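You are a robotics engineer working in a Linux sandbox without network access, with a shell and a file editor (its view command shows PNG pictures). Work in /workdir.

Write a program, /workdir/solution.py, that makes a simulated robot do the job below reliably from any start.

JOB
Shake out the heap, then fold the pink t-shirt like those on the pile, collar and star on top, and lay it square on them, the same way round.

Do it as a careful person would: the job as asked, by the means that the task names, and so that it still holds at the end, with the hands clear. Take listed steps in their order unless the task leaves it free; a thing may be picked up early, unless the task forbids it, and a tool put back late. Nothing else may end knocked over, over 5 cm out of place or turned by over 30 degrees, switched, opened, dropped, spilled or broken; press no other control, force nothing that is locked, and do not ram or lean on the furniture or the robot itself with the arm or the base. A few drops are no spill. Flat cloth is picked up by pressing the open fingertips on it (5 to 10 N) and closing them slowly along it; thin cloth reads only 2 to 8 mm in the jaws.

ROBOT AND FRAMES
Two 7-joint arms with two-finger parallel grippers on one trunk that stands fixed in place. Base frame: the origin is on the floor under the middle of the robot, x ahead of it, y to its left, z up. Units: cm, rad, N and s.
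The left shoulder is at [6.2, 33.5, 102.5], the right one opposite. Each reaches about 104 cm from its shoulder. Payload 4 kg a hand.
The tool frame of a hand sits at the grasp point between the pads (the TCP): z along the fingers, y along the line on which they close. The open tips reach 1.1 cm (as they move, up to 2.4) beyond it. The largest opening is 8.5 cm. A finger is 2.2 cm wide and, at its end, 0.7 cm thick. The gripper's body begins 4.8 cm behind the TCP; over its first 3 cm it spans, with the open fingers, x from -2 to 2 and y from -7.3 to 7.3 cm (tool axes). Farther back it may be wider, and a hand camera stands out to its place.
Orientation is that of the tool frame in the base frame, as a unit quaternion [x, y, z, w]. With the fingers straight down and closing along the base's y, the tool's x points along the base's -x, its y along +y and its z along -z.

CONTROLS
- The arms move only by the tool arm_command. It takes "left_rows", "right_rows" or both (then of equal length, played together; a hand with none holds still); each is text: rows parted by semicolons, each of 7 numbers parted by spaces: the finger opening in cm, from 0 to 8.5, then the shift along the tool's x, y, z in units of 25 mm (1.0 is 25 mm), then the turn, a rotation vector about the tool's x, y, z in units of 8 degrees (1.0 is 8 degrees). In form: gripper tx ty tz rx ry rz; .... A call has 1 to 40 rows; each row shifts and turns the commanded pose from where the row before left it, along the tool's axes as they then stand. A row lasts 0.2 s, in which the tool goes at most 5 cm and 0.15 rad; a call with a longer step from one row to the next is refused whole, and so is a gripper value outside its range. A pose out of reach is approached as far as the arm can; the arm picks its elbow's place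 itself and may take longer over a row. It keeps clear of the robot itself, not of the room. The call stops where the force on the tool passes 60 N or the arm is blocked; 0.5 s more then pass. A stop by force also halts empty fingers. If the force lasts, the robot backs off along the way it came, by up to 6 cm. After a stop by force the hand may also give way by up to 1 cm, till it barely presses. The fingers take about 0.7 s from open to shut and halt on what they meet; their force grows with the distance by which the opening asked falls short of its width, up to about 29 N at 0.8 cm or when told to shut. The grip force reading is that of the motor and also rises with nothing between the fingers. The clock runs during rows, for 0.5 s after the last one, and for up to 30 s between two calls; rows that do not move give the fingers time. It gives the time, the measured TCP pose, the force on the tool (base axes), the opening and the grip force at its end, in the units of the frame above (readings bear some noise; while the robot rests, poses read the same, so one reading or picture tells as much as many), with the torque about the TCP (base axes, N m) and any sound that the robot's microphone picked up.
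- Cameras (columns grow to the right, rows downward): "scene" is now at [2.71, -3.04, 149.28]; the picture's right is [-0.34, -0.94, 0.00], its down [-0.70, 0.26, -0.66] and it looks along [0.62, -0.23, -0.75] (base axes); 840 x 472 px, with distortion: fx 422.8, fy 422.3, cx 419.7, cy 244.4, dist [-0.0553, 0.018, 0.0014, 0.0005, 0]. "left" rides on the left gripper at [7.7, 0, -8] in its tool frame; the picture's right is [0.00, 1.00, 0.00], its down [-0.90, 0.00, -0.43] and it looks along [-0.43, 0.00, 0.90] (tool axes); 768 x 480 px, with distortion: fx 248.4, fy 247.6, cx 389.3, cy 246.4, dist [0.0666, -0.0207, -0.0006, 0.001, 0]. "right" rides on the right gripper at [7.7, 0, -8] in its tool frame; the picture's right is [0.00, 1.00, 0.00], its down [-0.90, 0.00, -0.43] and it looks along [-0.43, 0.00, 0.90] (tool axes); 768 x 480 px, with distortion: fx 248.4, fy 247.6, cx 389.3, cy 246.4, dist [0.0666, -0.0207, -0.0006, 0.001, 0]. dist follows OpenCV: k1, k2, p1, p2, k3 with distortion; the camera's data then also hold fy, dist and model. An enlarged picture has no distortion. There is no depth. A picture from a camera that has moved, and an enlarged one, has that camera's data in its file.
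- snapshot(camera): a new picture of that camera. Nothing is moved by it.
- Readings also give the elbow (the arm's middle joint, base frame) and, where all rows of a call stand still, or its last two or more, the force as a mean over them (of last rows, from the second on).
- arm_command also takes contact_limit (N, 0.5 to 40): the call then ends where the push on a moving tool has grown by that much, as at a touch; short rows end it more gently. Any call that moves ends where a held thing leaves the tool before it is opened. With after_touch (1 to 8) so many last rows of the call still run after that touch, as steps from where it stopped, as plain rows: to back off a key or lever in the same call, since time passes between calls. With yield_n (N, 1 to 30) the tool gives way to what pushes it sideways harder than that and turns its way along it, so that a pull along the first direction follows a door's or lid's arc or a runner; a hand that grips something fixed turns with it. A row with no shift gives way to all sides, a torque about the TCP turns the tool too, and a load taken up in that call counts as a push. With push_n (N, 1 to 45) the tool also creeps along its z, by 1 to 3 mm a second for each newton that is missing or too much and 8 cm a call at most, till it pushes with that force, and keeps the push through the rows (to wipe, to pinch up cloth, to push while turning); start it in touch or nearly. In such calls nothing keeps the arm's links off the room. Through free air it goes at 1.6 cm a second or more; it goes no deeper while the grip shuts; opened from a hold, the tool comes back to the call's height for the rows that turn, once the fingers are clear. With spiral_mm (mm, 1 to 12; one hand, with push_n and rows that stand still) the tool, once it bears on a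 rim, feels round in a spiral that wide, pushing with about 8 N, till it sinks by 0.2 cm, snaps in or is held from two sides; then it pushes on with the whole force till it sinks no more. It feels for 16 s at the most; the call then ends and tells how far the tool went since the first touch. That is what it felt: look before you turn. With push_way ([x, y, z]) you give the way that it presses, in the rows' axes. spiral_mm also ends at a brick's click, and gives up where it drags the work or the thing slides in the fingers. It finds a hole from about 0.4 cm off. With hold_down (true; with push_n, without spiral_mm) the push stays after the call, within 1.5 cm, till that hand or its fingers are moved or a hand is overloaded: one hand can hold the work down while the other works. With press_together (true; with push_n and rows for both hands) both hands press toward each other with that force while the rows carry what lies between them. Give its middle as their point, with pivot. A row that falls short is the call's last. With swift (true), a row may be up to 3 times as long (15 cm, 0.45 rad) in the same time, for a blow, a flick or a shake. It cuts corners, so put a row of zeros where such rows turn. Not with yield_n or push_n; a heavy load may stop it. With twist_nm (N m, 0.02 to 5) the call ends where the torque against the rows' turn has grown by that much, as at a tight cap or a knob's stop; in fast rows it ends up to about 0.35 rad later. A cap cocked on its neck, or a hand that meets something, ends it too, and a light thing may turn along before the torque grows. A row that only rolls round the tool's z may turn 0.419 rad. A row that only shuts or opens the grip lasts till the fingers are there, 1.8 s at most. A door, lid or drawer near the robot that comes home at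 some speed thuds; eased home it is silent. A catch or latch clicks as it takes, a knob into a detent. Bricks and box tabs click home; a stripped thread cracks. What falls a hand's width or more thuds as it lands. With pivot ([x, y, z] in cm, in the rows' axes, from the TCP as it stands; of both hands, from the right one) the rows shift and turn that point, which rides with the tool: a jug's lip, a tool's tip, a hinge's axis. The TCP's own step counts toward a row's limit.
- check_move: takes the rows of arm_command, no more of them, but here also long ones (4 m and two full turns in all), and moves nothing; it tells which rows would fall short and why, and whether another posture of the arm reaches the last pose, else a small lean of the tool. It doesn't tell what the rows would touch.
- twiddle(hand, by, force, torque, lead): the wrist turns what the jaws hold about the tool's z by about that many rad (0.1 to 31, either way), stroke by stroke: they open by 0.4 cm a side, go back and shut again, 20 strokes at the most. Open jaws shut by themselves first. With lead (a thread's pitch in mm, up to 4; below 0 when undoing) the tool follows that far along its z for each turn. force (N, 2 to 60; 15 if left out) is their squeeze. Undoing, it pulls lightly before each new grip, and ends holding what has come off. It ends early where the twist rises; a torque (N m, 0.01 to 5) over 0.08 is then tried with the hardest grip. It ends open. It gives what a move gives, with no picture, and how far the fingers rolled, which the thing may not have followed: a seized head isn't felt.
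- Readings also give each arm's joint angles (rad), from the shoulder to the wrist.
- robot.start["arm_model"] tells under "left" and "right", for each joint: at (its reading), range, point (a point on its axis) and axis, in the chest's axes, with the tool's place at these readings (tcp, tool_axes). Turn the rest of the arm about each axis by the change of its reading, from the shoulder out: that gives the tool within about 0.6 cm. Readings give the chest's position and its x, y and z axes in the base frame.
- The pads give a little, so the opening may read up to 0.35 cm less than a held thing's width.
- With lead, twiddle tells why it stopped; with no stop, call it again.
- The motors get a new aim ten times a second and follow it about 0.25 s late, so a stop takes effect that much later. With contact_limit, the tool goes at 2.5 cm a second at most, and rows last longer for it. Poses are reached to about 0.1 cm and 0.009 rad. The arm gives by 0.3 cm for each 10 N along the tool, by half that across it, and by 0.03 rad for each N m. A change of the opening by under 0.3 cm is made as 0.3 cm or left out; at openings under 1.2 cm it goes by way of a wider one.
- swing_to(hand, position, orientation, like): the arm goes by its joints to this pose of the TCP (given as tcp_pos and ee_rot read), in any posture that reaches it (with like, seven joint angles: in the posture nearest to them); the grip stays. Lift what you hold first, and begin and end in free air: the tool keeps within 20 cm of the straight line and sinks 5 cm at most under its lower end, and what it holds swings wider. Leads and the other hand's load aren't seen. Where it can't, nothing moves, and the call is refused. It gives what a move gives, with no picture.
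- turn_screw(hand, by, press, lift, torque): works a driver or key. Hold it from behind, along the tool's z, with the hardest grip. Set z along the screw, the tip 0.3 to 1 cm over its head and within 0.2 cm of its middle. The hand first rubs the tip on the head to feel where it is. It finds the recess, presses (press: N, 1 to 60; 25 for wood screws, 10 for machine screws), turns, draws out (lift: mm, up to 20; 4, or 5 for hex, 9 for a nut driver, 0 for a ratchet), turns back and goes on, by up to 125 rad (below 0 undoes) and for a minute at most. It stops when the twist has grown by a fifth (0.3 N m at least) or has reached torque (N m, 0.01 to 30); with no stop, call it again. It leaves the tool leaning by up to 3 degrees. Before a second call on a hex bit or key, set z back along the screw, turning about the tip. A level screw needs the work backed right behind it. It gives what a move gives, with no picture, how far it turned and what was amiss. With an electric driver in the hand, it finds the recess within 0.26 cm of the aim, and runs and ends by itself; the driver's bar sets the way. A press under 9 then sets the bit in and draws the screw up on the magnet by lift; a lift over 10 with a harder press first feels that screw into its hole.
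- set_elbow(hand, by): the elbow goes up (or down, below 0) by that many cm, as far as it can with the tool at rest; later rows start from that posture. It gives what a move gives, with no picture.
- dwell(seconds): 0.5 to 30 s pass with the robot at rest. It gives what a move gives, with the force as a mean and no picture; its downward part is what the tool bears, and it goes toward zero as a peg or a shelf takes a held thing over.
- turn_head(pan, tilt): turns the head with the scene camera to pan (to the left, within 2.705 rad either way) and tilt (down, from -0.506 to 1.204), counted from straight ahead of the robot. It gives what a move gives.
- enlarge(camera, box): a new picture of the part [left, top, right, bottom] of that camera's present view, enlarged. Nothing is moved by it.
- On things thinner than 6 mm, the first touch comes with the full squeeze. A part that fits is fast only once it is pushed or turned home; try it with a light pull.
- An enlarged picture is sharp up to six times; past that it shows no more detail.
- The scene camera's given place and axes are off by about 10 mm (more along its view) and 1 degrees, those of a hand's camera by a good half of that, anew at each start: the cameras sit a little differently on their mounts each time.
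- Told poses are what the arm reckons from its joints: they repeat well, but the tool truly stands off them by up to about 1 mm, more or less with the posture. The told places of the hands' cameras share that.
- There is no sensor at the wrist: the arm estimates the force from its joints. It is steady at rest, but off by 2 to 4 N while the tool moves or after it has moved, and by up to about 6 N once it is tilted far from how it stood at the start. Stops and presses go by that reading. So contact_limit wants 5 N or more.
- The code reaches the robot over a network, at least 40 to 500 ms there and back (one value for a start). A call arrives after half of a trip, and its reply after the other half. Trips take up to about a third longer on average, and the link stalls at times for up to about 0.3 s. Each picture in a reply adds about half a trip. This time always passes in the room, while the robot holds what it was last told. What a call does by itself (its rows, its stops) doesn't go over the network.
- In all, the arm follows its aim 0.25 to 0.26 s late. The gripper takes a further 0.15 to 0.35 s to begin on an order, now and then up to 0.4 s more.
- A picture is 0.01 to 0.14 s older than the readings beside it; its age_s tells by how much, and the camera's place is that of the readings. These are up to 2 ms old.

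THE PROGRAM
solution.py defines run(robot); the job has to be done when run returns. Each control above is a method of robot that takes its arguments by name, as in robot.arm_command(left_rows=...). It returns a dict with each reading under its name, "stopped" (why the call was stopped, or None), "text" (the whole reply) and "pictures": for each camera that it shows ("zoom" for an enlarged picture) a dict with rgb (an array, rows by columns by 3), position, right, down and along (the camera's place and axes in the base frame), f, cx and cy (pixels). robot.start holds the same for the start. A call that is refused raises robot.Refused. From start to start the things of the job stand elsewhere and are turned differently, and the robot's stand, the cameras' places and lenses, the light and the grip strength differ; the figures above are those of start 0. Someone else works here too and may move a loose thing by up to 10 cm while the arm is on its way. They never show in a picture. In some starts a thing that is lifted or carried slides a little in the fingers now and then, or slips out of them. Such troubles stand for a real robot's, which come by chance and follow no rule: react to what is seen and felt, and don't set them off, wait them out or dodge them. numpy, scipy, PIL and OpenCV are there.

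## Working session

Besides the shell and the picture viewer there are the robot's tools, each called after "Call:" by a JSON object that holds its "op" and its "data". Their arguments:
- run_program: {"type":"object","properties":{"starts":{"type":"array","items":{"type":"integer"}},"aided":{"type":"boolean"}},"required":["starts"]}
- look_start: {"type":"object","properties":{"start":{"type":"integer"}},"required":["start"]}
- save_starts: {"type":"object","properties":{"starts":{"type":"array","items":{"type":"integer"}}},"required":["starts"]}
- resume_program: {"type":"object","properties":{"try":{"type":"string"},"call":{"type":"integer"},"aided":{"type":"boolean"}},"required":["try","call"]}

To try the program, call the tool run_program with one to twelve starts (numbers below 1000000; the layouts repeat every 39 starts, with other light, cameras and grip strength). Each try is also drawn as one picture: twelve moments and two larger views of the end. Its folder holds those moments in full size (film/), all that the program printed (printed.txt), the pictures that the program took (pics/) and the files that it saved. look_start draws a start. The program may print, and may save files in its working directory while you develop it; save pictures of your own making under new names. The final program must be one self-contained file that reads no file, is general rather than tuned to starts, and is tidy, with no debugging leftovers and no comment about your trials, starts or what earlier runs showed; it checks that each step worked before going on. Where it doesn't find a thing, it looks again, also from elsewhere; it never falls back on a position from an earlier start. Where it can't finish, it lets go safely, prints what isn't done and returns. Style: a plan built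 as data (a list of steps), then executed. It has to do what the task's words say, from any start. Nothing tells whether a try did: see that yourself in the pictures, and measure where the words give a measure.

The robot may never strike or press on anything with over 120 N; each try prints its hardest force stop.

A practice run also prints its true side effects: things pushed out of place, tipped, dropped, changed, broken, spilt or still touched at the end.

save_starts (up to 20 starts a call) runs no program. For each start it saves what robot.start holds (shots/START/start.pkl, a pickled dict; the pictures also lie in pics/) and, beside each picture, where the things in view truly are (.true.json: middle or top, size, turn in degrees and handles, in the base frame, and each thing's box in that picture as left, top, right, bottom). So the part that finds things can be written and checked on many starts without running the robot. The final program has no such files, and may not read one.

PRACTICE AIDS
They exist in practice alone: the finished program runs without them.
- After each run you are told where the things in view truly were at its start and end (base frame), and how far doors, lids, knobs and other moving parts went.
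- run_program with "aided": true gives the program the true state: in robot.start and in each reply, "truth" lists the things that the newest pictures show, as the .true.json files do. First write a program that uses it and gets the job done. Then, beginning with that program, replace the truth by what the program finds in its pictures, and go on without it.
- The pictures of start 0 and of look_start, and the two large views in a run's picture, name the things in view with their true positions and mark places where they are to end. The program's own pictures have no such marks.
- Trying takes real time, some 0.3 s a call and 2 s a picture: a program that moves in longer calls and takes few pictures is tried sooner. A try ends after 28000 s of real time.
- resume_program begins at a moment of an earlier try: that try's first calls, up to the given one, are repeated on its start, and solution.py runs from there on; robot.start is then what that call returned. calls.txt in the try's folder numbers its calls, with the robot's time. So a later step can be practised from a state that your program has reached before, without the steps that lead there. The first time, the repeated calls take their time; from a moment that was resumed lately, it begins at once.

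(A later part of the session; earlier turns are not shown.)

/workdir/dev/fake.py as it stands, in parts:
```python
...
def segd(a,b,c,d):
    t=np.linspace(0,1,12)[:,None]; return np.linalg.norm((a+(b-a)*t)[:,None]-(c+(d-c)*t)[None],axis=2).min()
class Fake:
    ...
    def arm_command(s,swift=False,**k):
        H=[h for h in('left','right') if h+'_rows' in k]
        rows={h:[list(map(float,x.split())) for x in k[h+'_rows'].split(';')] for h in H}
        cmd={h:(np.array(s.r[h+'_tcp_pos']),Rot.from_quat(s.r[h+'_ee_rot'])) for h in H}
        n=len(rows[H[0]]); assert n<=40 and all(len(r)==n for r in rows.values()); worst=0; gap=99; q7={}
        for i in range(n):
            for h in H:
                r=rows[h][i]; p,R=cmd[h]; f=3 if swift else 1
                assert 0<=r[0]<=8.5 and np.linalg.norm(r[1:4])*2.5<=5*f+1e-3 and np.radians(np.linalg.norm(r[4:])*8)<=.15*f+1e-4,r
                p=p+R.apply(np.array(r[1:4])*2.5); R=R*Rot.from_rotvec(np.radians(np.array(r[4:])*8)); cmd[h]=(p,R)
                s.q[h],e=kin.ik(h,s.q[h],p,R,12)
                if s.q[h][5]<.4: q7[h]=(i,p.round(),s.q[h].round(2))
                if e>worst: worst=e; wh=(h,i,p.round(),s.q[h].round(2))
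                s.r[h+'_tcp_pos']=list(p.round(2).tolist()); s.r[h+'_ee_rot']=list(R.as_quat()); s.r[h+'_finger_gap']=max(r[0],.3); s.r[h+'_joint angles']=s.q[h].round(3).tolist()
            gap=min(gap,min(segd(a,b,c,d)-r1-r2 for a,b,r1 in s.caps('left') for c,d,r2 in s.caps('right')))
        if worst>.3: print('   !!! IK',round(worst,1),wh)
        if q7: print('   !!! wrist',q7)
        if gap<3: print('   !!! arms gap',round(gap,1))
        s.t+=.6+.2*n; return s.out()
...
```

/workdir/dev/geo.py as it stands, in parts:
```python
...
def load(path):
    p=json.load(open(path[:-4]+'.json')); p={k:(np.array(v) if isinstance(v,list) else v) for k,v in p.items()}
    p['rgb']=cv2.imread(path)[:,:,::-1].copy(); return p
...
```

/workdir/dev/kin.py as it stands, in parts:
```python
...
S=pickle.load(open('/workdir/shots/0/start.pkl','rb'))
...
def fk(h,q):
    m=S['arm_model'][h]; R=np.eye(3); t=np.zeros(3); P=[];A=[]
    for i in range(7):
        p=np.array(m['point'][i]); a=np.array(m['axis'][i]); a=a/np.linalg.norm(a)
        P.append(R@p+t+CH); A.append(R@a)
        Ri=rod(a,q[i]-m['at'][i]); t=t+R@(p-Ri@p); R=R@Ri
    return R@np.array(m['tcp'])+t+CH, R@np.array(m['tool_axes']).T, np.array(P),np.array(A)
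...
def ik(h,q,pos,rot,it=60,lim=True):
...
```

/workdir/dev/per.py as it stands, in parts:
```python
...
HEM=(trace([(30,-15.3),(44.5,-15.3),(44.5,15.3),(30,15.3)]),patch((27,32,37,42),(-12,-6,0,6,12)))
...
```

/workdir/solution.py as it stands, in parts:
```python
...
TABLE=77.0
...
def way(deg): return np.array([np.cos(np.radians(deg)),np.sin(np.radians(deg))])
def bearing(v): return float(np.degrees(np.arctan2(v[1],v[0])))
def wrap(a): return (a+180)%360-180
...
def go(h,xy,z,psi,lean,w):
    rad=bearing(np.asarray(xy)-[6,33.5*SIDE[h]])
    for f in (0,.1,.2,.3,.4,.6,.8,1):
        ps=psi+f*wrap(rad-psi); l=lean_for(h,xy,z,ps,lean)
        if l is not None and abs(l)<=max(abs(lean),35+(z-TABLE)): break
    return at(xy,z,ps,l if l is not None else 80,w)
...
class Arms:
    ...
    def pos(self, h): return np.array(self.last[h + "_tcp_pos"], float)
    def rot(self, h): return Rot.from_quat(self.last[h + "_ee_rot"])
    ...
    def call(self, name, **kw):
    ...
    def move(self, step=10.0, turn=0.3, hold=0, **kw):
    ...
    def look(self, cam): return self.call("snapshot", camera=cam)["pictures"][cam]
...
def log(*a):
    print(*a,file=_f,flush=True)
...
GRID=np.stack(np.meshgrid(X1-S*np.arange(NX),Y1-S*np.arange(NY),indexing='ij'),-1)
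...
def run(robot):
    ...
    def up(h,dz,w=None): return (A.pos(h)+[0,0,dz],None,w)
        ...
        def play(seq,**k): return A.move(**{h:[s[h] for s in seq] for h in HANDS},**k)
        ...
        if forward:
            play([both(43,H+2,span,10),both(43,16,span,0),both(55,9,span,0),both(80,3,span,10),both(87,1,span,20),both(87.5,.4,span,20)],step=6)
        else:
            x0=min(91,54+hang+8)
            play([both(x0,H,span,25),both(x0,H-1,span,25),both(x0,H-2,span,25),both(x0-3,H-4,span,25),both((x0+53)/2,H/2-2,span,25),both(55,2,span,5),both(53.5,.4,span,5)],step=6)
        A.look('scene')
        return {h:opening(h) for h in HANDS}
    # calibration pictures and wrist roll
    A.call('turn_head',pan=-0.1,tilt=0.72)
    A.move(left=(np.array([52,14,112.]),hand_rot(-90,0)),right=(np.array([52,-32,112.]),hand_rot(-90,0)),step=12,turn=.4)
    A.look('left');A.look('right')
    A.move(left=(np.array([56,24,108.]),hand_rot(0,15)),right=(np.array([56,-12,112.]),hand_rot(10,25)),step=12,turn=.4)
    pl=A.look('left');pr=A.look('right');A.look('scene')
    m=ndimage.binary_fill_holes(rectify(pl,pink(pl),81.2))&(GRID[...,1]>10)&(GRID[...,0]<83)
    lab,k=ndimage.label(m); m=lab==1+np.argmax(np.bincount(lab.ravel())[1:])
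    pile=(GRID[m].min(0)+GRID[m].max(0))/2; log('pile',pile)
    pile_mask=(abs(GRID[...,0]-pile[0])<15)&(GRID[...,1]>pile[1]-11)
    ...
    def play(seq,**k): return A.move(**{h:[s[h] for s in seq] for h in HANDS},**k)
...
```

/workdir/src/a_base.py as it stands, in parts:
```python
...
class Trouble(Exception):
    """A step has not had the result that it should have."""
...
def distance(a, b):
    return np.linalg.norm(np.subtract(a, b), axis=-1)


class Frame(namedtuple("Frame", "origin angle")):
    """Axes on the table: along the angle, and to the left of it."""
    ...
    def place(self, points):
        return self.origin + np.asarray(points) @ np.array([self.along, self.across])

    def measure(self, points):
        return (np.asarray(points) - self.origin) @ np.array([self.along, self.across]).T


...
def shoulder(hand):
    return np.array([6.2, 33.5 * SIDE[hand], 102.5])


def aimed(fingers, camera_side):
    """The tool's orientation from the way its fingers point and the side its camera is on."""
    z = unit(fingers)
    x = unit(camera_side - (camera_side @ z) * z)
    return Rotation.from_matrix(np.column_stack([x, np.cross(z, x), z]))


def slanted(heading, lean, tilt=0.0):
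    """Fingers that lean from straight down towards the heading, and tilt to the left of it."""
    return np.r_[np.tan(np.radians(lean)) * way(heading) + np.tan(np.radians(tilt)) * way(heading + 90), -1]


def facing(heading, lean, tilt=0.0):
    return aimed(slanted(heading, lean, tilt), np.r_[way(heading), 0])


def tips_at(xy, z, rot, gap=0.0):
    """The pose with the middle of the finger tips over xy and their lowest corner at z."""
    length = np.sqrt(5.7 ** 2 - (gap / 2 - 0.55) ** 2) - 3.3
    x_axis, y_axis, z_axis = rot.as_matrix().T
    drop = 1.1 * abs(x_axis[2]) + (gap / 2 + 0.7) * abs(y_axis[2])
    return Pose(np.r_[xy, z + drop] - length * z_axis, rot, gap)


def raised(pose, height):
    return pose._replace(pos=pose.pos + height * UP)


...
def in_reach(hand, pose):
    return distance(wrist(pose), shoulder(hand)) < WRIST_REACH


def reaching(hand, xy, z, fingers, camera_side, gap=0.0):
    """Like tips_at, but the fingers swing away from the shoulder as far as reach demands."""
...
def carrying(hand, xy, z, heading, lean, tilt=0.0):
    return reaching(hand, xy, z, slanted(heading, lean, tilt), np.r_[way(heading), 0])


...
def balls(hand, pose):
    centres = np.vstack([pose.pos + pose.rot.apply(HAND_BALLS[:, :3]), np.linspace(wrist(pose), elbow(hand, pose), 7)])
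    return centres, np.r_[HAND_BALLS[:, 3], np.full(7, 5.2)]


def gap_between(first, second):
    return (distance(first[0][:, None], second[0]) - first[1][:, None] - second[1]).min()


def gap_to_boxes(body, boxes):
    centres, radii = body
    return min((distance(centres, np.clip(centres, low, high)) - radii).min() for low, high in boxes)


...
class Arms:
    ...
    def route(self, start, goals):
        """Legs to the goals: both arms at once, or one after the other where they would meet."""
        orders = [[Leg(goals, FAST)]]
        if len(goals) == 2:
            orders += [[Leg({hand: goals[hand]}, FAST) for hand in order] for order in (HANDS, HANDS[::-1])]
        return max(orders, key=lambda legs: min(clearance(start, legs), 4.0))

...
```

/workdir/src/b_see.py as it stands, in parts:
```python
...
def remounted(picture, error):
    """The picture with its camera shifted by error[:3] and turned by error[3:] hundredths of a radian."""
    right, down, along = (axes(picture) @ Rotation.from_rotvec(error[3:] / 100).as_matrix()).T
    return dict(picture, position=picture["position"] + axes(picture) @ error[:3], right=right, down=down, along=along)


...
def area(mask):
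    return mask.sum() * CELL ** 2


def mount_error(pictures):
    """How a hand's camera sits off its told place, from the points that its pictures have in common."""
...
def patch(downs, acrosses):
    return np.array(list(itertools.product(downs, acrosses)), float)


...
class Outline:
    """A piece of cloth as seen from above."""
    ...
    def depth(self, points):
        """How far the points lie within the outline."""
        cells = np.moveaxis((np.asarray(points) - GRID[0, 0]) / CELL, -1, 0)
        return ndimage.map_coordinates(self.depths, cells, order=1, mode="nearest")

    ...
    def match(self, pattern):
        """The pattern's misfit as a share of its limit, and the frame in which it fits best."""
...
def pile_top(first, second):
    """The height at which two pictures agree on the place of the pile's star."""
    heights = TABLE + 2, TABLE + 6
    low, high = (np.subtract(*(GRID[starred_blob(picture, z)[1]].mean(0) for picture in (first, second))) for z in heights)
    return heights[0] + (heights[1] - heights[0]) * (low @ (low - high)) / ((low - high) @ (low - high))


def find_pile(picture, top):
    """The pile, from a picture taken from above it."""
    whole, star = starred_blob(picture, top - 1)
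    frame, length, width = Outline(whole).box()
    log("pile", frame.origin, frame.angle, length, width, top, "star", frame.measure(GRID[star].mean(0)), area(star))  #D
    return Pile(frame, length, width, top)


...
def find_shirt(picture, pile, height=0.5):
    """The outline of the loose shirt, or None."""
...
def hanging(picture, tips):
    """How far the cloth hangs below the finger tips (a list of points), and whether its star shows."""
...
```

View /workdir/view/a.png

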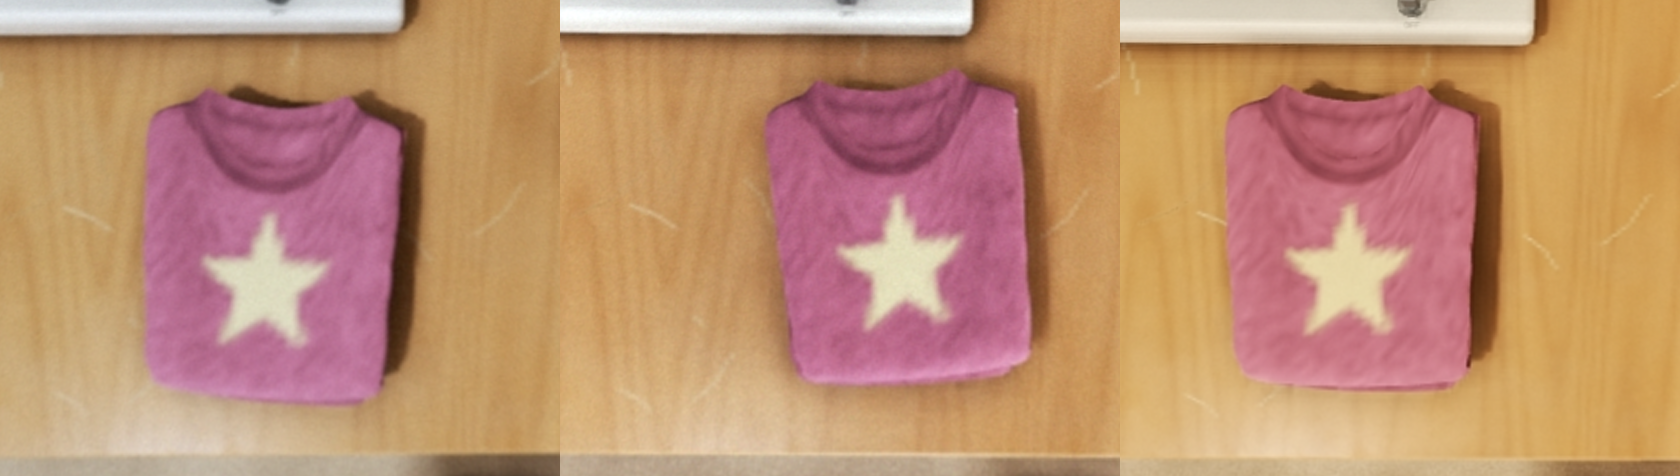

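```bash
cd /workdir/src; cat > c_job.py <<'E'
# ---------------------------------------------------------------- the job

# The jaws start round xy + slide with that gap and meet at xy, with their lowest corner at z.
Pinch = namedtuple("Pinch", "xy rot gap slide z")
HOVER = TABLE + 10
HANG_X = 64.0
HEM_X = BACK - 1.3
EDGE_BITE = 2.3
TIME_ALLOWED = 900.0
TIME_ALLOWED = 235.0  #D
FLAP = ["two", "one"][START % 2]  #D
FINISH = ["W", "W", "Z", "Z", "W", "W"][START % 6]  #D
TILT = [12, 25][START // 6 % 2] if FINISH == "W" else [8, 18][START // 6 % 2]  #D


def centred_pinch(xy, heading, lean, z=TABLE):
    """Both fingers press on the cloth and gather it."""
    lowest_edge = 1.1 * np.cos(np.radians(lean)) * np.clip(lean / 10, -1, 1)
    return Pinch(xy + lowest_edge * way(heading), facing(heading, lean), 4.0, np.zeros(2), z)


def edge_pinch(edge, outward, rot):
    """One finger holds the cloth down while the other comes in from beyond its edge."""
    return Pinch(edge - EDGE_BITE * outward, rot, 3.6, 1.8 * outward, TABLE)


def opened(pinch, height=0.0):
    return tips_at(pinch.xy + pinch.slide, pinch.z + height, pinch.rot, pinch.gap)


def arc(count):
    """For a turn of half a circle: the share of the way gone, the share of the height, and the angle."""
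    return [((1 - np.cos(angle)) / 2, np.sin(angle), angle) for angle in np.linspace(0, np.pi, count + 1)[1:]]


class Job:
    def __init__(self, robot):
        self.arms = Arms(robot)
        self.error = np.zeros(6)
        self.pile = None
        self.shirt = None
        self.frame = None
        self.let_go_at = []
        self.chance = np.random.default_rng(0)

    # ------------------------------------------------------------ places

    @property
    def pile_edge(self):
        return self.pile.frame.origin[1] - self.pile.width / 2 - 1

    @property
    def middle(self):
        """The y at which the spread shirt has room on both sides."""
        return min((EXTRACTOR[1][1] + self.pile_edge) / 2, -3.0)

    def parked(self, hand):
        return tips_at((50, -5 + 40 * SIDE[hand]), TABLE + 33, facing(-20 * SIDE[hand], 20), 8.5)

    def overhead(self, xy=(58, -4), height=38):
        return tips_at(xy, TABLE + height, facing(-15, 25), 8.5)

    def rising(self):
        """Legs that take low hands straight up."""
        low = {hand: pose for hand, pose in self.arms.told.items() if pose.pos[2] < HOVER}
        return [Leg({hand: raised(pose, HOVER + 2 - pose.pos[2]) for hand, pose in low.items()}, FAST)] if low else []

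    def travel(self, goals, first=()):
        """Plays the first legs, then takes the hands to the goals."""
        start = dict(self.arms.told)
        for leg in first:
            start.update(leg.poses)
        self.arms.move([*first, *self.arms.route(start, goals)])

    # ------------------------------------------------------------ looking

    def picture(self):
        return remounted(self.arms.look("left"), self.error)

    def view(self, pose, first=()):
        self.travel({"left": pose, "right": self.parked("right")}, first)
        return self.picture()

    def survey(self, first=()):
        """Plays the first legs, then finds the shirt from above; if need be, from other places."""
        for spot in ((58, -4), (56, -24), (54, 22)):
            self.shirt = find_shirt(self.view(self.overhead(spot), first), self.pile)
            self.arms.look("scene")  #D
            if self.shirt:
                log("SURVEY", area(self.shirt.mask), self.shirt.points.min(0), self.shirt.points.max(0))  #D
                return
            first = ()
        raise Trouble("the shirt is not in view")

    def over_pile(self):
        return tips_at(self.pile.frame.origin - (3, 0), self.pile.top + 26, facing(0, 15), 8.5)

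    def look_round(self):
        """Sets the left camera right, and finds the pile and the heap."""
        self.arms.call("turn_head", pan=-0.1, tilt=0.72)
        pictures = [self.arms.look("left")]
        for left, right in (((52, 14, -90, 0), (52, -32, -90, 0)), ((56, 18, 0, 15), (50, -45, 20, 20)), ((60, 32, 30, 15), (50, -45, 20, 20))):
            self.arms.move([Leg({hand: tips_at((x, y), TABLE + 31, facing(heading, lean), 8.5)
                                 for hand, (x, y, heading, lean) in zip(HANDS, (left, right))}, FAST), Leg({}, FAST)])
            pictures.append(self.arms.look("left"))
        self.arms.move([Leg({"left": self.overhead()}, FAST), Leg({}, FAST)])
        pictures.append(self.arms.look("left"))
        self.error = mount_error(pictures)
        first, second = (remounted(picture, self.error) for picture in pictures[2:4])
        top = pile_top(first, second)
        self.pile = find_pile(second, top)

    def peek(self):  #D
        self.arms.call("enlarge", camera="scene", box=[130, 170, 570, 440])  #D

    def tips(self, hand):
        pose = self.arms.told[hand]
        return pose.pos + pose.rot.apply([0, 0, 2.4])

    def hang(self):
        length, star = hanging(self.arms.look("scene"), [self.tips(hand) for hand in self.arms.holding()])
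        log("HANG", length, star)  #D
        return length, star

    # ------------------------------------------------------------ pinching and letting go

    def pinch_choices(self, hand, xy, heading):
        """Pinches at xy that the arm can make, each with its cost; the best lean along the heading."""
        outward = bearing(xy - shoulder(hand)[:2])
        choices = []
        for turn in range(-90, 91, 15):
            for lean in (10, 0, -10, 20, 30, 35, 40, 45, 50, 55, 60):
                pinch = centred_pinch(xy, outward + turn, lean)
                pose = opened(pinch)
                if in_reach(hand, pose):
                    body = balls(hand, pose)
                    cramped = max(1.5 - gap_to_boxes(body, (EXTRACTOR, MIRROR, SUNDRIES)), 0)
                    askew = abs(wrap(2 * (outward + turn - heading))) / 2
                    choices.append((askew / 45 + (max(lean - 15, 0) / 25) ** 2 + abs(turn) / 200 + 4 * cramped, pinch, body))
                    if lean >= 20:
                        break
        return choices

    def pair_pinches(self, points):
        """Shares two places out between the hands, with the arms clear of each other."""
        near, far = sorted(points, key=lambda point: point[0])
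        crosswise = abs(far[1] - near[1]) > 0.5 * (far[0] - near[0])
        left_is_far = far[1] > near[1] if crosswise else far[1] + near[1] > -16
        left, right = (far, near) if left_is_far else (near, far)
        heading = bearing(left - right) - 90
        pairs = [(a[0] + b[0] + max(5 - gap_between(a[2], b[2]), 0), a[1], b[1])
                 for a in self.pinch_choices("left", left, heading) for b in self.pinch_choices("right", right, heading)]
        cost, *pinches = min(pairs, key=lambda pair: pair[0], default=(np.inf, None, None))
        return cost, dict(zip(HANDS, pinches))

    def pinch(self, pinches):
        """Presses the open fingers on the cloth and closes them; the hand that is not needed waits aside."""
        log("PINCH", {h: (np.round(p.xy, 1).tolist(), np.round(p.rot.apply([0, 0, 1]), 2).tolist(), round(bearing(p.rot.apply([1, 0, 0])))) for h, p in pinches.items()})  #D
        above = {hand: opened(pinches[hand], HOVER - TABLE) if hand in pinches else self.parked(hand) for hand in HANDS}
        legs = self.arms.route(self.arms.told, above)
        legs += [Leg({hand: opened(pinch, height) for hand, pinch in pinches.items()}, FAST) for height in (3.5, 1.3, 0.4, -0.05)]
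        for index, (gap, slid) in enumerate(((2.8, 0.05), (2.0, 0.22), (1.3, 0.44), (0.0, 0.65), (0.0, 1.0), (0.0, 1.0))):
            rub = 0.12 * (index in (0, 2))
            legs.append(Leg({hand: tips_at(pinch.xy + (1 - slid) * pinch.slide + rub * pinch.rot.apply([1, 0, 0])[:2], pinch.z - 0.05, pinch.rot, gap)
                             for hand, pinch in pinches.items()}, FAST))
        self.arms.move(legs)
        if max(self.arms.reading[hand + "_finger_gap"] for hand in pinches) > 1.0:
            self.arms.call("dwell", seconds=0.5)
        for hand in pinches: self.arms.look(hand)  #D
        self.check_hold(pinches)

    def check_hold(self, hands):
        if set(hands) - set(self.arms.holding()):
            raise Trouble("a hand has no cloth in it")

    def releasing(self, poses, sweeps=None, gap=3.5):
        """Legs that open the hands where they are, stroke the cloth by the sweeps, and rise."""
        self.let_go_at = [(pose.pos + pose.rot.apply([0, 0, 2.4]))[:2] for pose in poses.values()]
        spread = {hand: raised(pose, gap / 2 * abs(pose.rot.apply([0, 1, 0])[2]) + 0.15)._replace(gap=gap) for hand, pose in poses.items()}
        legs = [Leg({}, FAST), Leg(spread, FAST), Leg({}, FAST), Leg({}, FAST), Leg({}, FAST)]
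        if sweeps:
            spread = {hand: pose._replace(pos=pose.pos + np.r_[sweeps[hand], 0.3]) for hand, pose in spread.items()}
            legs.append(Leg(spread, 1.5))
        return legs + [Leg({hand: raised(pose, height) for hand, pose in spread.items()}, FAST) for height in (2.5, 11)]

    def lay(self, legs, sweeps=None):
        """Plays the legs, lets go at their end and looks at the shirt."""
        ends = {}
        for leg in legs:
            ends.update(leg.poses)
        self.survey(legs + self.releasing(ends, sweeps))

    def let_go(self):
        """Lays down whatever the hands hold, opens them and takes them up."""
        holding = self.arms.holding()
        low = all(self.tips(hand)[2] < TABLE + 8 for hand in holding)
        if len(holding) == 1 and not low:
            return self.shake_and_trail(holding[0])
        if holding and not low:
            span = distance(*(self.tips(hand) for hand in HANDS))
            return self.lay_backwards(span, 30)
        shut = {hand: pose for hand, pose in self.arms.told.items() if pose.gap < 2 and pose.pos[2] < HOVER}
        self.survey(self.releasing(shut) if shut else self.rising())

    # ------------------------------------------------------------ shaking out and spreading

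    def shake_and_trail(self, hand):
        """Shakes the shirt from one hand, and trails it out along the table."""
        other, start = OTHER[hand], self.pile_edge - 9

        def at(y, height, lean=35):
            return Leg({hand: carrying(hand, (62, y), TABLE + height, -25 * SIDE[hand], lean)}, FAST)

        aside = tips_at((46, -5 + 46 * SIDE[other]), TABLE + 33, facing(-20 * SIDE[other], 20), 8.5)
        free = {other: raised(self.arms.told[other], max(HOVER + 2 - self.arms.told[other].pos[2], 0))._replace(gap=4.0)}
        lift = max(TABLE + 14 - self.tips(hand)[2], 0)
        legs = [Leg({hand: raised(self.arms.told[hand], lift / 4)}, FAST), Leg({hand: raised(self.arms.told[hand], lift), **free}, FAST)]
        legs.append(Leg({**at(-8, 50).poses, other: aside}, FAST))
        self.arms.move(legs + [at(-8, height) for height in (38, 50, 38, 50)] + [Leg({}, FAST)] * 2)
        self.check_hold([hand])
        length = np.clip(self.hang()[0], 24, 48)
        end = max(start - length, -40 if hand == "right" else -28)
        stops = ((start, length + 1, 35), (start - 1, length - 3, 35), ((start + end) / 2, length / 2 - 3, 15), (end + 3, 3, 5), (end, 0.6, 5))
        self.lay([at(*stop)._replace(pace=8.0) for stop in stops])

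    def shake_out(self):
        """Lifts the heap by its top and shakes it."""
        heap = find_shirt(self.view(self.overhead()), self.pile, height=4)
        if heap is None:
            self.survey()
            heap = self.shirt
        self.pinch({"right": centred_pinch(heap.near(heap.points.mean(0)), 20, 0, TABLE + 2.8)})
        self.shake_and_trail("right")

    def shake_by_corner(self):
        """Lifts the shirt by the corner farthest from where it was held, and shakes it."""
        held = np.mean(self.let_go_at, axis=0) if self.let_go_at else self.shirt.points.mean(0)
        choices = [(cost - distance(xy, held) / 5 + 2 * (hand == "left"), hand, pinch) for xy, inward in self.shirt.tips()
                   for hand in HANDS for cost, pinch, _ in self.pinch_choices(hand, xy, bearing(inward))]
        if not choices:
            raise Trouble("the shirt is out of reach")
        _, hand, pinch = min(choices, key=lambda choice: choice[0])
        self.pinch({hand: pinch})
        self.shake_and_trail(hand)

    def abreast(self, span, x, height, lean, pace=FAST):
        """A leg to where the hands hold the shirt side by side."""
        for lean in range(lean, 80, 2):
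            poses = {hand: tips_at((x, self.middle + SIDE[hand] * span / 2), TABLE + height, facing(-15 * SIDE[hand], lean)) for hand in HANDS}
            if all(in_reach(hand, pose) for hand, pose in poses.items()):
                break
        return Leg(poses, pace)

    def hold_up(self, pinches, slack, widest, height):
        """Lifts the shirt with both hands, draws it taut and shakes it. Gives its span, its length and whether the star shows."""
        self.pinch(pinches)
        lifts = [Leg({hand: raised(self.arms.told[hand], lift) for hand in HANDS}, FAST) for lift in (3, 12)]
        self.arms.move(lifts + [self.abreast(slack, HANG_X, height, 25, 10.0)] + [Leg({}, FAST)])
        self.check_hold(HANDS)
        self.arms.play([self.abreast(widest, HANG_X, height, 25, 1.0)], contact_limit=5)
        span = self.tips("left")[1] - self.tips("right")[1] - 1.0
        log("SPAN", span)  #D
        shake = [self.abreast(span - 1, HANG_X, height + step, 25) for step in (-8, 3, -8)]
        self.arms.move(shake + [self.abreast(span, HANG_X, height, 25)] + [Leg({}, FAST)] * 2)
        self.check_hold(HANDS)
        return span, *self.hang()

    def lay_backwards(self, span, length):
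        """Lays the hanging shirt down towards the robot."""
        near = FRONT + (4.5 if length > 33 else 8)
        far = min(BACK - 3, near + length + 7)
        stops = ((far, length + 2, 25), (far, length, 25), (far - 3, length - 3.5, 25), ((far + near) / 2, length / 2 - 2, 25), (near + 1.5, 2, 5), (near, 0.4, 5))
        self.lay([self.abreast(span, *stop, BRISK) for stop in stops])

    def lay_forwards(self, span):
        """Lowers the shirt in front of the table and draws it over the edge, so that it comes to lie smooth."""
        stops = ((FRONT - 7, 45, 10), (FRONT - 7, 16, 0), (FRONT + 5, 9, 0), (HEM_X - 10, 3, 10), (HEM_X - 2.5, 1, 20), (HEM_X - 2, 0.3, 20))
        self.lay([self.abreast(span, *stop, BRISK + 1) for stop in stops])

    def lay_sideways(self, span, length, by_hem):
        """Lays the shirt down a quarter turned, with the hem to the left, so that the hands can change sides."""
        left_end = min(self.pile_edge - 7, 8.0)
        start, end = (-20.0, left_end) if by_hem else (left_end, -22.0)

        def at(y, height, turned=1.0):
            line = way(90 + 90 * turned) * span / 2
            centre = np.array([HANG_X + turned * (FRONT + 5 + span / 2 - HANG_X), y])
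            lean = np.interp(height, (10, 40), (0, 25))
            return Leg({"left": carrying("left", centre + line, TABLE + height, -15 + 45 * turned, lean, -30 * turned),
                        "right": carrying("right", centre - line, TABLE + height, 15 + 25 * turned, 25)}, 8.0)

        way_on = np.sign(end - start)
        legs = [at((self.middle + start) / 2, length + 4, 0.5), at(start, length + 2)]
        if by_hem:
            legs += [at(start - 6, length - 6), at(start - 6, 22), at((start + end) / 2, 9)]
        else:
            legs += [at(start, length), at(start + 3 * way_on, length - 3.5), at(end, length - abs(end - start) - 2)]
        self.lay(legs + [at(end, 2.5), at(end, 0.5)])

    def lies_flat(self):
        """Whether the shirt lies open and face down, with the hem at the back; notes its frame."""
        misfit, frame = self.shirt.match(HEM)
        hem = frame.place((LENGTH, 0))
        downs, acrosses = frame.measure(self.shirt.points).T
        sleeves = min(acrosses.max(), -acrosses.min())
        covered = self.shirt.depth(frame.place(patch((8, 14, 20, 26), (-12, 0, 12)))).min()
        log("FLAT?", misfit, hem, frame.angle, "top", downs.min(), "sleeves", acrosses.min(), acrosses.max(), "covered", covered, "star", self.shirt.star)  #D
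        self.frame = frame
        return (misfit < 1 and not self.shirt.star and abs(frame.angle) < 10 and abs(hem[0] - HEM_X) < 3 and abs(hem[1] - self.middle) < 4
                and sleeves > 17.5 and covered > 0.8 and -2 < downs.min() < 3.5)

    def spread_once(self):
        """Takes the shirt by the best two corners that show, and lays it down more open than it was."""
        misfit, frame = self.shirt.match(HEM)
        if misfit < 1:
            cost, pinches = self.pair_pinches([self.shirt.near(frame.place((LENGTH - 1.8, side * (HALF_WIDTH - 2.0))), 1.0) for side in (1, -1)])
            log("HEM", misfit, cost)  #D
            if cost < 10:
                span, length, star = self.hold_up(pinches, 21, 30, 46)
                return self.lay_sideways(span, LENGTH - 2, True) if star else self.lay_forwards(span)
        misfit, frame = min((self.shirt.match(pattern) for pattern in TOPS), key=lambda match: match[0])
        if misfit < 1:
            cost, pinches = self.pair_pinches([self.shirt.near(frame.place((7.8, side * 15.7))) for side in (1, -1)])
            log("TOP", misfit, cost)  #D
            if cost < 10:
                span, length, star = self.hold_up(pinches, 24, 35, 42)
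                length = min(length - 1, LENGTH - 7)
                return self.lay_backwards(span, length) if star or length < 30 else self.lay_sideways(span, length, False)
        choices = []
        for points in itertools.combinations([xy for xy, _ in self.shirt.tips()], 2):
            if distance(*points) > 27:
                cost, pinches = self.pair_pinches(points)
                repeated = len(self.let_go_at) == 2 and all(distance(self.let_go_at, point).min() < 6 for point in points)
                if cost < 10 and not repeated:
                    choices.append((distance(*points) - cost + self.chance.uniform(0, 2), distance(*points), pinches))
        if not choices:
            log("SINGLE")  #D
            return self.shake_by_corner()
        _, apart, pinches = max(choices, key=lambda choice: choice[0])
        log("PAIR", apart)  #D
        span, length, _ = self.hold_up(pinches, apart - 4, min(apart + 12, 54), 38)
        self.lay_backwards(span, np.clip(length - 1, 15, 38))

    def spread(self):
        while not self.lies_flat():
            if self.arms.reading["time_s"] > TIME_ALLOWED:
                raise Trouble("the shirt will not lie flat")
            if self.arms.reading["time_s"] > TIME_ALLOWED - 60: raise SystemError("late")  #D
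            self.spread_once()

    # ------------------------------------------------------------ folding

    def side_edge(self, down, side):
        """The place on the shirt's left (1) or right (-1) edge at that distance from the collar."""
        inner, outward = self.frame.place((down, 0)), side * self.frame.across
        return inner + self.shirt.edge(inner, outward) * outward

    def ends(self):
        """Where the collar and the hem lie along the shirt's frame."""
        hem = np.median([25 + self.shirt.edge(self.frame.place((25, across)), self.frame.along) for across in (-5, 0, 5)])
        return hem - LENGTH + 0.5, hem

    def leaning_to_reach(self, hand, edge, outward, tilt):
        """An edge pinch with the fingers tilted inwards, and leaning away no more than reach demands."""
        side = np.sign(outward @ self.frame.across)
        for lean in range(0, 65, 2):
            pinch = edge_pinch(edge, outward, facing(self.frame.angle, lean, -side * tilt))
            if in_reach(hand, opened(pinch)):
                break
        return pinch

    def turn_in(self, pinches, side, end_slants):
        """Carries the pinched edge over the fold line and lets go."""
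        self.pinch(pinches)
        inward = -side * self.frame.across
        radii = {hand: side * self.frame.measure(pinch.xy)[1] - self.pile.width / 2 for hand, pinch in pinches.items()}
        log("TURN", radii)  #D
        legs = []
        for share, height, _ in arc(7):
            poses = {}
            for hand, pinch in pinches.items():
                fingers = pinch.rot.apply([0, 0, 1]) + share * np.r_[end_slants[hand], 0]
                poses[hand] = reaching(hand, pinch.xy + 2 * share * radii[hand] * inward, TABLE + 0.6 * share + (0.55 * radii[hand] + 0.5) * height,
                                       fingers, pinch.rot.apply([1, 0, 0]))
            legs.append(Leg(poses, 4.5))
        self.arms.move(legs[:4]); self.peek(); self.arms.move(legs[4:]); self.peek(); [self.arms.look(h) for h in pinches]; legs = legs[-1:]  #D
        self.lay(legs, {hand: 2.0 * inward for hand in pinches})
        self.peek()  #D

    def fold_side(self, side):
        """Folds one side of the shirt over its back, sleeve and all."""
        hand = "left" if side > 0 else "right"
        outward = side * self.frame.across
        downs, acrosses = self.frame.measure(self.shirt.points).T
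        wing = self.shirt.points[(side * acrosses > (side * acrosses)[downs < 24].max() - 5) & (downs < 24)].mean(0)

        def hem_pinch():
            return self.leaning_to_reach(hand, self.side_edge(self.ends()[1] - 2.4, side), outward, 3)

        if FLAP == "two":
            self.turn_in({hand: hem_pinch(), OTHER[hand]: centred_pinch(wing, self.frame.angle + 55 * side, 24)}, side,
                         {hand: -0.15 * outward, OTHER[hand]: 0.3 * way(55 * side)})
        else:
            edge = self.side_edge(self.frame.measure(wing)[0], side) - 0.7 * outward
            self.turn_in({hand: self.leaning_to_reach(hand, edge, outward, 3)}, side, {hand: -0.15 * outward})
            self.turn_in({hand: hem_pinch()}, side, {hand: -0.15 * outward})
        edges = [side * self.frame.measure(self.side_edge(down, side))[1] for down in range(6, 43, 4)]
        log("EDGES", side, np.array(edges), self.ends())  #D

    def flipping(self, frame, point, half, height, pitch, tilt, lean, pace=4.5):
        """A leg to where the hands hold both side edges, with the cloth's end pointing up by the pitch from along the frame."""
        ahead = np.r_[np.cos(pitch) * frame.along, np.sin(pitch)]
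        return Leg({hand: reaching(hand, point + SIDE[hand] * half * frame.across, height, slanted(frame.angle, lean, -SIDE[hand] * tilt), ahead)
                    for hand in HANDS}, pace)

    def fold_hem(self):
        """Lays the hem half of the strip on the collar half."""
        frame = self.frame
        collar, hem = self.ends()
        pinches = {hand: self.leaning_to_reach(hand, self.side_edge(hem - 2.4, SIDE[hand]), SIDE[hand] * frame.across, 6) for hand in HANDS}
        self.pinch(pinches)
        (down, left), (_, right) = (frame.measure(pinches[hand].xy) for hand in HANDS)
        centre = np.mean([frame.measure(self.side_edge(8, side))[1] for side in (1, -1)])
        run = down - (collar + 1.0 + 2.4)
        legs = []
        for share, height, angle in arc(12):
            point = frame.place((down - share * run, (1 - share) * (left + right) / 2 + share * centre))
            pitch = np.interp(share, (0, 0.15, 0.5, 0.85, 1), np.radians((0, 40, 105, 165, 180)))
            legs.append(self.flipping(frame, point, (left - right) / 2, TABLE + 1.1 * share + 0.33 * run * height ** 1.2, pitch,
                                      6 + 19 * share + 22 * height, 35 * (1 - share)))
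        self.arms.move(legs[:6]); self.peek(); self.arms.move(legs[6:]); self.peek(); [self.arms.look(h) for h in HANDS]; legs = legs[-1:]  #D
        self.lay(legs, {hand: 2.5 * SIDE[hand] * frame.across for hand in HANDS})
        self.peek()  #D
        self.collar = collar
        log("BUNDLE", *self.shirt.box()[0], *self.shirt.box()[1:])  #D

    def stack(self):
        """Lifts the shirt by its collar end, which turns the star up, and lays it on the pile."""
        frame, shirt = self.frame, self.shirt
        collar = self.collar if FINISH == "W" else self.ends()[0]
        self.pile = pile = find_pile(self.view(self.over_pile()), self.pile.top)
        down = max(collar + 4.0, frame.measure((FRONT + 2.0, self.middle))[0])
        pinches = {hand: edge_pinch(self.side_edge(down + 0.5, SIDE[hand]) - 0.5 * frame.along, SIDE[hand] * frame.across,
                                    aimed(slanted(frame.angle, 0, -SIDE[hand] * TILT), np.r_[-frame.along, 0])) for hand in HANDS}
        length = shirt.edge(frame.place((down, 0)), frame.along)
        log("STACK", down - collar, length)  #D
        self.travel({hand: opened(pinch, 22)._replace(rot=facing(-90 * SIDE[hand], 30)) for hand, pinch in pinches.items()})
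        self.pinch(pinches)
        self.peek()  #D
        start = (pinches["left"].xy + pinches["right"].xy) / 2
        half = distance(pinches["left"].xy, pinches["right"].xy) / 2
        legs = []
        for angle in np.radians(np.linspace(0, 90, 7)[1:]):
            point = start + min(length, 16) * (1 - np.cos(angle)) * frame.along
            legs.append(self.flipping(frame, point, half, TABLE + length * np.sin(angle), np.pi - angle, TILT + (45 - TILT) * np.sin(angle), 20 * angle / np.pi))
        far = pile.length / 2 + 1.0 - (down - collar)

        def above(along, height, pitch, tilt=45, lean=15, pace=4.5):
            return self.flipping(pile.frame, pile.frame.place((along, 0)), half, pile.top + height, np.radians(pitch), tilt, lean, pace)

        legs.append(self.flipping(frame, point, half, pile.top + length + 2, np.pi / 2, 45, 15))
        if FINISH == "W":
            first = far - length - 4
            legs.append(above(first, length + 2, 90, pace=BRISK))
            lay = [above(first, length - 1, 90)]
            lay += [above(first + 4 * share + length * np.sin(angle), 1.2 + (length - 2.2) * np.cos(angle) ** 1.5, 90 * (1 - share), 45 - 15 * share, 15 + 10 * share)
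                    for share in np.linspace(0, 1, 8)[1:] for angle in [share * np.pi / 2 * 0.999]]
        else:
            first = pile.length / 2 + 0.5
            legs.append(above(first, length + 2, 90, pace=BRISK))
            upper = length - pile.length - 1
            lay = [above(first, length - 0.3, 90), above(first - 3, length - 2.5, 95), above(first - pile.length / 2, length - pile.length / 2 - 1.5, 100),
                   above(first - pile.length, upper - 0.5, 95)]
            lay += [above(first - pile.length + (far - first + pile.length) * np.sin(angle), 1.6 + (upper - 2.6) * np.cos(angle) ** 1.5, 90 * (1 - share), 45 - 15 * share, 15 + 10 * share)
                    for share in np.linspace(0, 1, 8)[1:] for angle in [share * np.pi / 2 * 0.999]]
        self.arms.move(legs[:-1]); self.peek(); legs = legs[-1:]  #D
        self.arms.move(legs + [Leg({}, FAST)] * 2)
        self.check_hold(HANDS)
        self.peek()  #D
        self.arms.move(lay[:4]); self.peek(); self.arms.move(lay[4:]); self.peek(); [self.arms.look(h) for h in HANDS]; lay = lay[-1:]  #D
        picture = self.view(self.over_pile(), lay + self.releasing(lay[-1].poses, {hand: 3.5 * SIDE[hand] * pile.frame.across for hand in HANDS}))
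        self.peek()  #D
        find_pile(picture, pile.top + 1.5)

    def clear_hands(self):
        self.travel({hand: self.parked(hand) for hand in HANDS}, self.rising())


# What a step is called, what it does, and the step to go back to when it fails.
Step = namedtuple("Step", "name action redo")
SPREAD = "spread the shirt face down"
PLAN = [
    Step("find the pile", Job.look_round, "find the pile"),
    Step("shake out the heap", Job.shake_out, "shake it by a corner"),
    Step("shake it by a corner", Job.shake_by_corner, "shake it by a corner"),
    Step(SPREAD, Job.spread, SPREAD),
    Step("fold the right side in", lambda job: job.fold_side(-1), SPREAD),
    Step("fold the left side in", lambda job: job.fold_side(1), SPREAD),
    Step("fold the hem to the collar", Job.fold_hem, SPREAD),
    Step("lay it on the pile", Job.stack, SPREAD),
    Step("take the hands away", Job.clear_hands, "take the hands away"),
]


def run(robot):
    job = Job(robot)
    names = [step.name for step in PLAN]
    index, upset, troubles = 0, False, 0
    log("VARIANT", FLAP, FINISH, TILT)  #D
    while index < len(PLAN):
        try:
            if upset and job.pile:
                job.let_go()
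            upset = False
            if job.arms.reading["time_s"] > TIME_ALLOWED and index <= names.index(SPREAD) or troubles > 12:
                break
            log("STEP", names[index], job.arms.reading["time_s"])  #D
            if not (FINISH == "Z" and PLAN[index].action is Job.fold_hem):  #D
                PLAN[index].action(job)
            index += 1
        except SystemError: break  #D
        except (Trouble, robot.Refused) as trouble:
            log("TROUBLE", names[index], trouble)  #D
            index, upset, troubles = names.index(PLAN[index].redo), True, troubles + 1
            if troubles > 15:
                break
    if index < len(PLAN):
        print("Not done:", "; ".join(names[index:]))
E
cat > build.py <<'E'
import sys,re
s=''.join(open(f'/workdir/src/{n}.py').read() for n in ('a_base','b_see','c_job'))
if 'final' in sys.argv:
    s=''.join(l for l in s.splitlines(True) if not l.rstrip().endswith('#D'))
    s=re.sub(r'\n{4,}','\n\n\n',s); s=re.sub(r'\n\n\n(    def |    # -|    @)',r'\n\n\1',s)
open('/workdir/solution.py','w').write(s)
E
python build.py; cd ../dev; cat > fake2.py <<'E'
"""Kinematic stand-in with persistent commanded pose; pictures come from an earlier run, outlines from a list."""
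import pickle, copy, sys, numpy as np, cv2
from scipy.spatial.transform import Rotation as Rot
import kin, data
sys.path.insert(0,'/workdir')
import solution as S
from fake import segd
class Fake:
    class Refused(Exception): pass
    def __init__(s,n=0):
        s.start=pickle.load(open(f'/workdir/shots/{n}/start.pkl','rb')); s.r=copy.deepcopy(s.start); s.r.pop('pictures'); s.t=0
        s.q={h:np.array(s.start[h+'_joint angles']) for h in S.HANDS}
        s.cmd={h:(np.array(s.r[h+'_tcp_pos']),Rot.from_quat(s.r[h+'_ee_rot'])) for h in S.HANDS}; s.tag=''; s.boxes=[S.EXTRACTOR,S.MIRROR,S.SUNDRIES]
    def out(s): s.r['time_s']=round(s.t,1); return dict(s.r,pictures={c:s.start['pictures'][c] for c in ('left','right','scene')})
    def caps(s,h):
        p,R,P,_=kin.fk(h,s.q[h]); z=R[:,2]; x=R[:,0]; y=R[:,1]
        return [(P[1],P[3],5.5),(P[3],P[5],5),(P[5],p-z*12,4.7),(p-z*6-y*4,p-z*6+y*4,2.4),(p-z*9.5+x*7.7-y*3,p-z*9.5+x*7.7+y*3,2.3),(p-z*5,p+z*1.2,1.2)]
    def arm_command(s,swift=False,**k):
        H=[h for h in S.HANDS if h+'_rows' in k]
        rows={h:[list(map(float,x.split())) for x in k[h+'_rows'].split(';')] for h in H}
        n=len(rows[H[0]]); assert n<=40 and all(len(r)==n for r in rows.values()); worst=(0,); gap=(99,); q5=(9,); room=(99,); q7=(0,); jump=(0,)
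        for i in range(n):
            for h in H:
                r=rows[h][i]; p,R=s.cmd[h]; f=3 if swift else 1
                assert 0<=r[0]<=8.5 and np.linalg.norm(r[1:4])*2.5<=5*f+1e-3 and np.radians(np.linalg.norm(r[4:])*8)<=.15*f+1e-4,r
                p=p+R.apply(np.array(r[1:4])*2.5); R=R*Rot.from_rotvec(np.radians(np.array(r[4:])*8)); s.cmd[h]=(p,R)
                q0=s.q[h]; s.q[h],e=kin.ik(h,s.q[h],p,R,14); info=(h,i,p.round().tolist(),s.q[h].round(2).tolist())
                worst=max(worst,(round(e,1),*info)); q5=min(q5,(round(s.q[h][5],2),*info)); q7=max(q7,(round(abs(s.q[h][6]),2),*info)); jump=max(jump,(round(abs(s.q[h]-q0).max(),2),*info))
                t=np.linspace(0,1,6)[:,None]
                room=min(room,(round(min(S.gap_to_boxes((a+(b-a)*t,r),s.boxes) for a,b,r in s.caps(h)),1),*info))
                s.r[h+'_tcp_pos']=p.round(2).tolist(); s.r[h+'_ee_rot']=list(R.as_quat()); s.r[h+'_finger_gap']=max(r[0],.3); s.r[h+'_joint angles']=s.q[h].round(3).tolist()
            gap=min(gap,(round(min(segd(a,b,c,d)-r1-r2 for a,b,r1 in s.caps('left') for c,d,r2 in s.caps('right')),1),i,*[s.cmd[h][0].round().tolist() for h in S.HANDS]))
        for bad,name,v in ((worst[0]>.3,'IK',worst),(q5[0]<.25,'wrist',q5),(gap[0]<3.5,'gap',gap),(room[0]<1,'room',room),(q7[0]>2.85,'q7',q7),(jump[0]>.9,'jump',jump)):
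            if bad: print('   !!!',s.tag,name,*v)
        s.t+=.7+.2*n; return s.out()
    def __getattr__(s,n): return lambda **k: s.out()
def outline(poly,frame):
    c=np.int32((frame.place(poly)-S.GRID[0,0])/S.CELL*16)[:,::-1]
    return S.Outline(cv2.fillPoly(np.zeros(S.GRID.shape[:2],np.uint8),[np.ascontiguousarray(c)],1,shift=4)>0)
def body(l,r,hem=44.5):
    half={'full':[(1.4,2),(0,5.2),(4.6,13.6),(11.5,24.7),(19.8,19),(18.6,15.5),(hem,15.5)],'tuck':[(1.4,2),(0,5.2),(4.6,13.6),(8.7,20.5),(18.6,15.5),(hem,15.5)],'in':[(1.4,2),(0,5.2),(2.3,9.3),(hem,9.3)]}
    return np.array(half[l]+[(d,-v) for d,v in half[r][::-1]])
def job(py,yaw=0,px=66.5,n=0):
    R=Fake(n); J=S.Job(R); J.pile=S.Pile(S.Frame(np.array([px,py]),yaw),21.9,18.4,81.0); J.queue=[]
    def fs(*a,**k): return J.queue.pop(0) if len(J.queue)>1 else J.queue[0]
    S.find_shirt=fs; S.find_pile=lambda *a:J.pile; S.mount_error=lambda p:np.zeros(6); S.pile_top=lambda a,b:81.
    J.star=False; S.hanging=lambda p,t:(J.length,J.star); J.length=40
    J.look_round(); return R,J
E
cat > t4.py <<'E'
from fake2 import *
if 'v' not in sys.argv: S.log=lambda *a:None
for py,yaw,px in ((24.5,5,65),(39,-8,68),(39,8,68)):
  for S.FLAP,S.FINISH,S.TILT,sl in (('two','W',12,'tuck'),('one','Z',18,'full'),('two','W',25,'full')):
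    print('==',py,yaw,S.FLAP,S.FINISH,sl); R,J=job(py,yaw,px); F=S.Frame(np.array([S.HEM_X-44.5,J.middle]),0)
    J.shirt=outline(body(sl,sl),F); assert J.lies_flat(); t0=R.t
    J.queue=[outline(body(sl,sl),F)]*(S.FLAP=='one')+[outline(body(sl,'in'),F)]; R.tag='R'; J.fold_side(-1)
    J.queue=[outline(body(sl,'in'),F)]*(S.FLAP=='one')+[outline(body('in','in'),F)]; R.tag='L'; J.fold_side(1); t1=R.t
    if S.FINISH=='W': J.queue=[outline(body('in','in',22.5),F)]; R.tag='hem'; J.fold_hem()
    t2=R.t; R.tag='stack'; J.stack(); J.clear_hands(); print('   times',np.round([t0,t1-t0,t2-t1,R.t-t2]))
E
python t4.py
```

```text
== 24.5 5 two W tuck
   !!! R gap -0.1 13 [59.0, -25.0, 80.0] [89.0, -21.0, 80.0]
   !!! R room 0.1 right 7 [89.0, -23.0, 80.0] [0.24, 1.25, 0.48, 0.61, -0.54, 0.89, 0.05]
   !!! R gap 0.3 0 [59.0, -24.0, 82.0] [89.0, -21.0, 81.0]
   !!! R wrist -0.02 left 2 [58.0, -7.0, 80.0] [0.27, 0.88, -0.41, 1.73, -0.03, -0.02, 0.55]
   !!! R wrist -0.02 left 0 [58.0, -7.0, 80.0] [0.27, 0.88, -0.41, 1.73, -0.03, -0.02, 0.55]
   !!! L wrist -0.01 right 2 [59.0, -8.0, 80.0] [-0.2, 0.89, -0.64, 1.9, -0.43, -0.01, 1.28]
   !!! L wrist -0.01 right 0 [59.0, -8.0, 80.0] [-0.2, 0.89, -0.64, 1.9, -0.43, -0.01, 1.28]
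   !!! hem gap 3.3 13 [89.0, -0.0, 80.0] [89.0, -15.0, 80.0]
   times [ 7. 20. 15. 22.]
== 24.5 5 one Z full
   !!! R room 0.0 right 8 [89.0, -23.0, 80.0] [0.26, 1.26, 0.52, 0.62, -0.6, 0.89, 0.07]
   !!! stack IK 0.8 right 3 [52.0, -17.0, 90.0] [-0.11, 0.58, -0.36, 1.67, -0.15, 0.87, 3.02]
   !!! stack q7 3.02 right 9 [52.0, -17.0, 80.0] [-0.13, 0.77, -0.41, 1.75, -0.05, 0.61, 3.02]
   !!! stack q7 3.0 right 0 [53.0, -16.0, 83.0] [-0.15, 0.72, -0.44, 1.74, -0.1, 0.66, 3.0]
   times [ 7. 40.  0. 24.]
== 24.5 5 two W full
   !!! R gap -3.8 4 [61.0, -29.0, 89.0] [89.0, -23.0, 90.0]
   !!! R room 0.0 right 8 [89.0, -23.0, 80.0] [0.24, 1.26, 0.48, 0.62, -0.55, 0.88, 0.06]
   !!! R gap -3.7 0 [61.0, -28.0, 83.0] [89.0, -21.0, 81.0]
   !!! R wrist 0.01 left 4 [60.0, -2.0, 80.0] [0.12, 0.89, -0.48, 1.73, -0.06, 0.01, 0.69]
   !!! R wrist 0.01 left 0 [60.0, -2.0, 80.0] [0.12, 0.89, -0.48, 1.73, -0.06, 0.01, 0.69]
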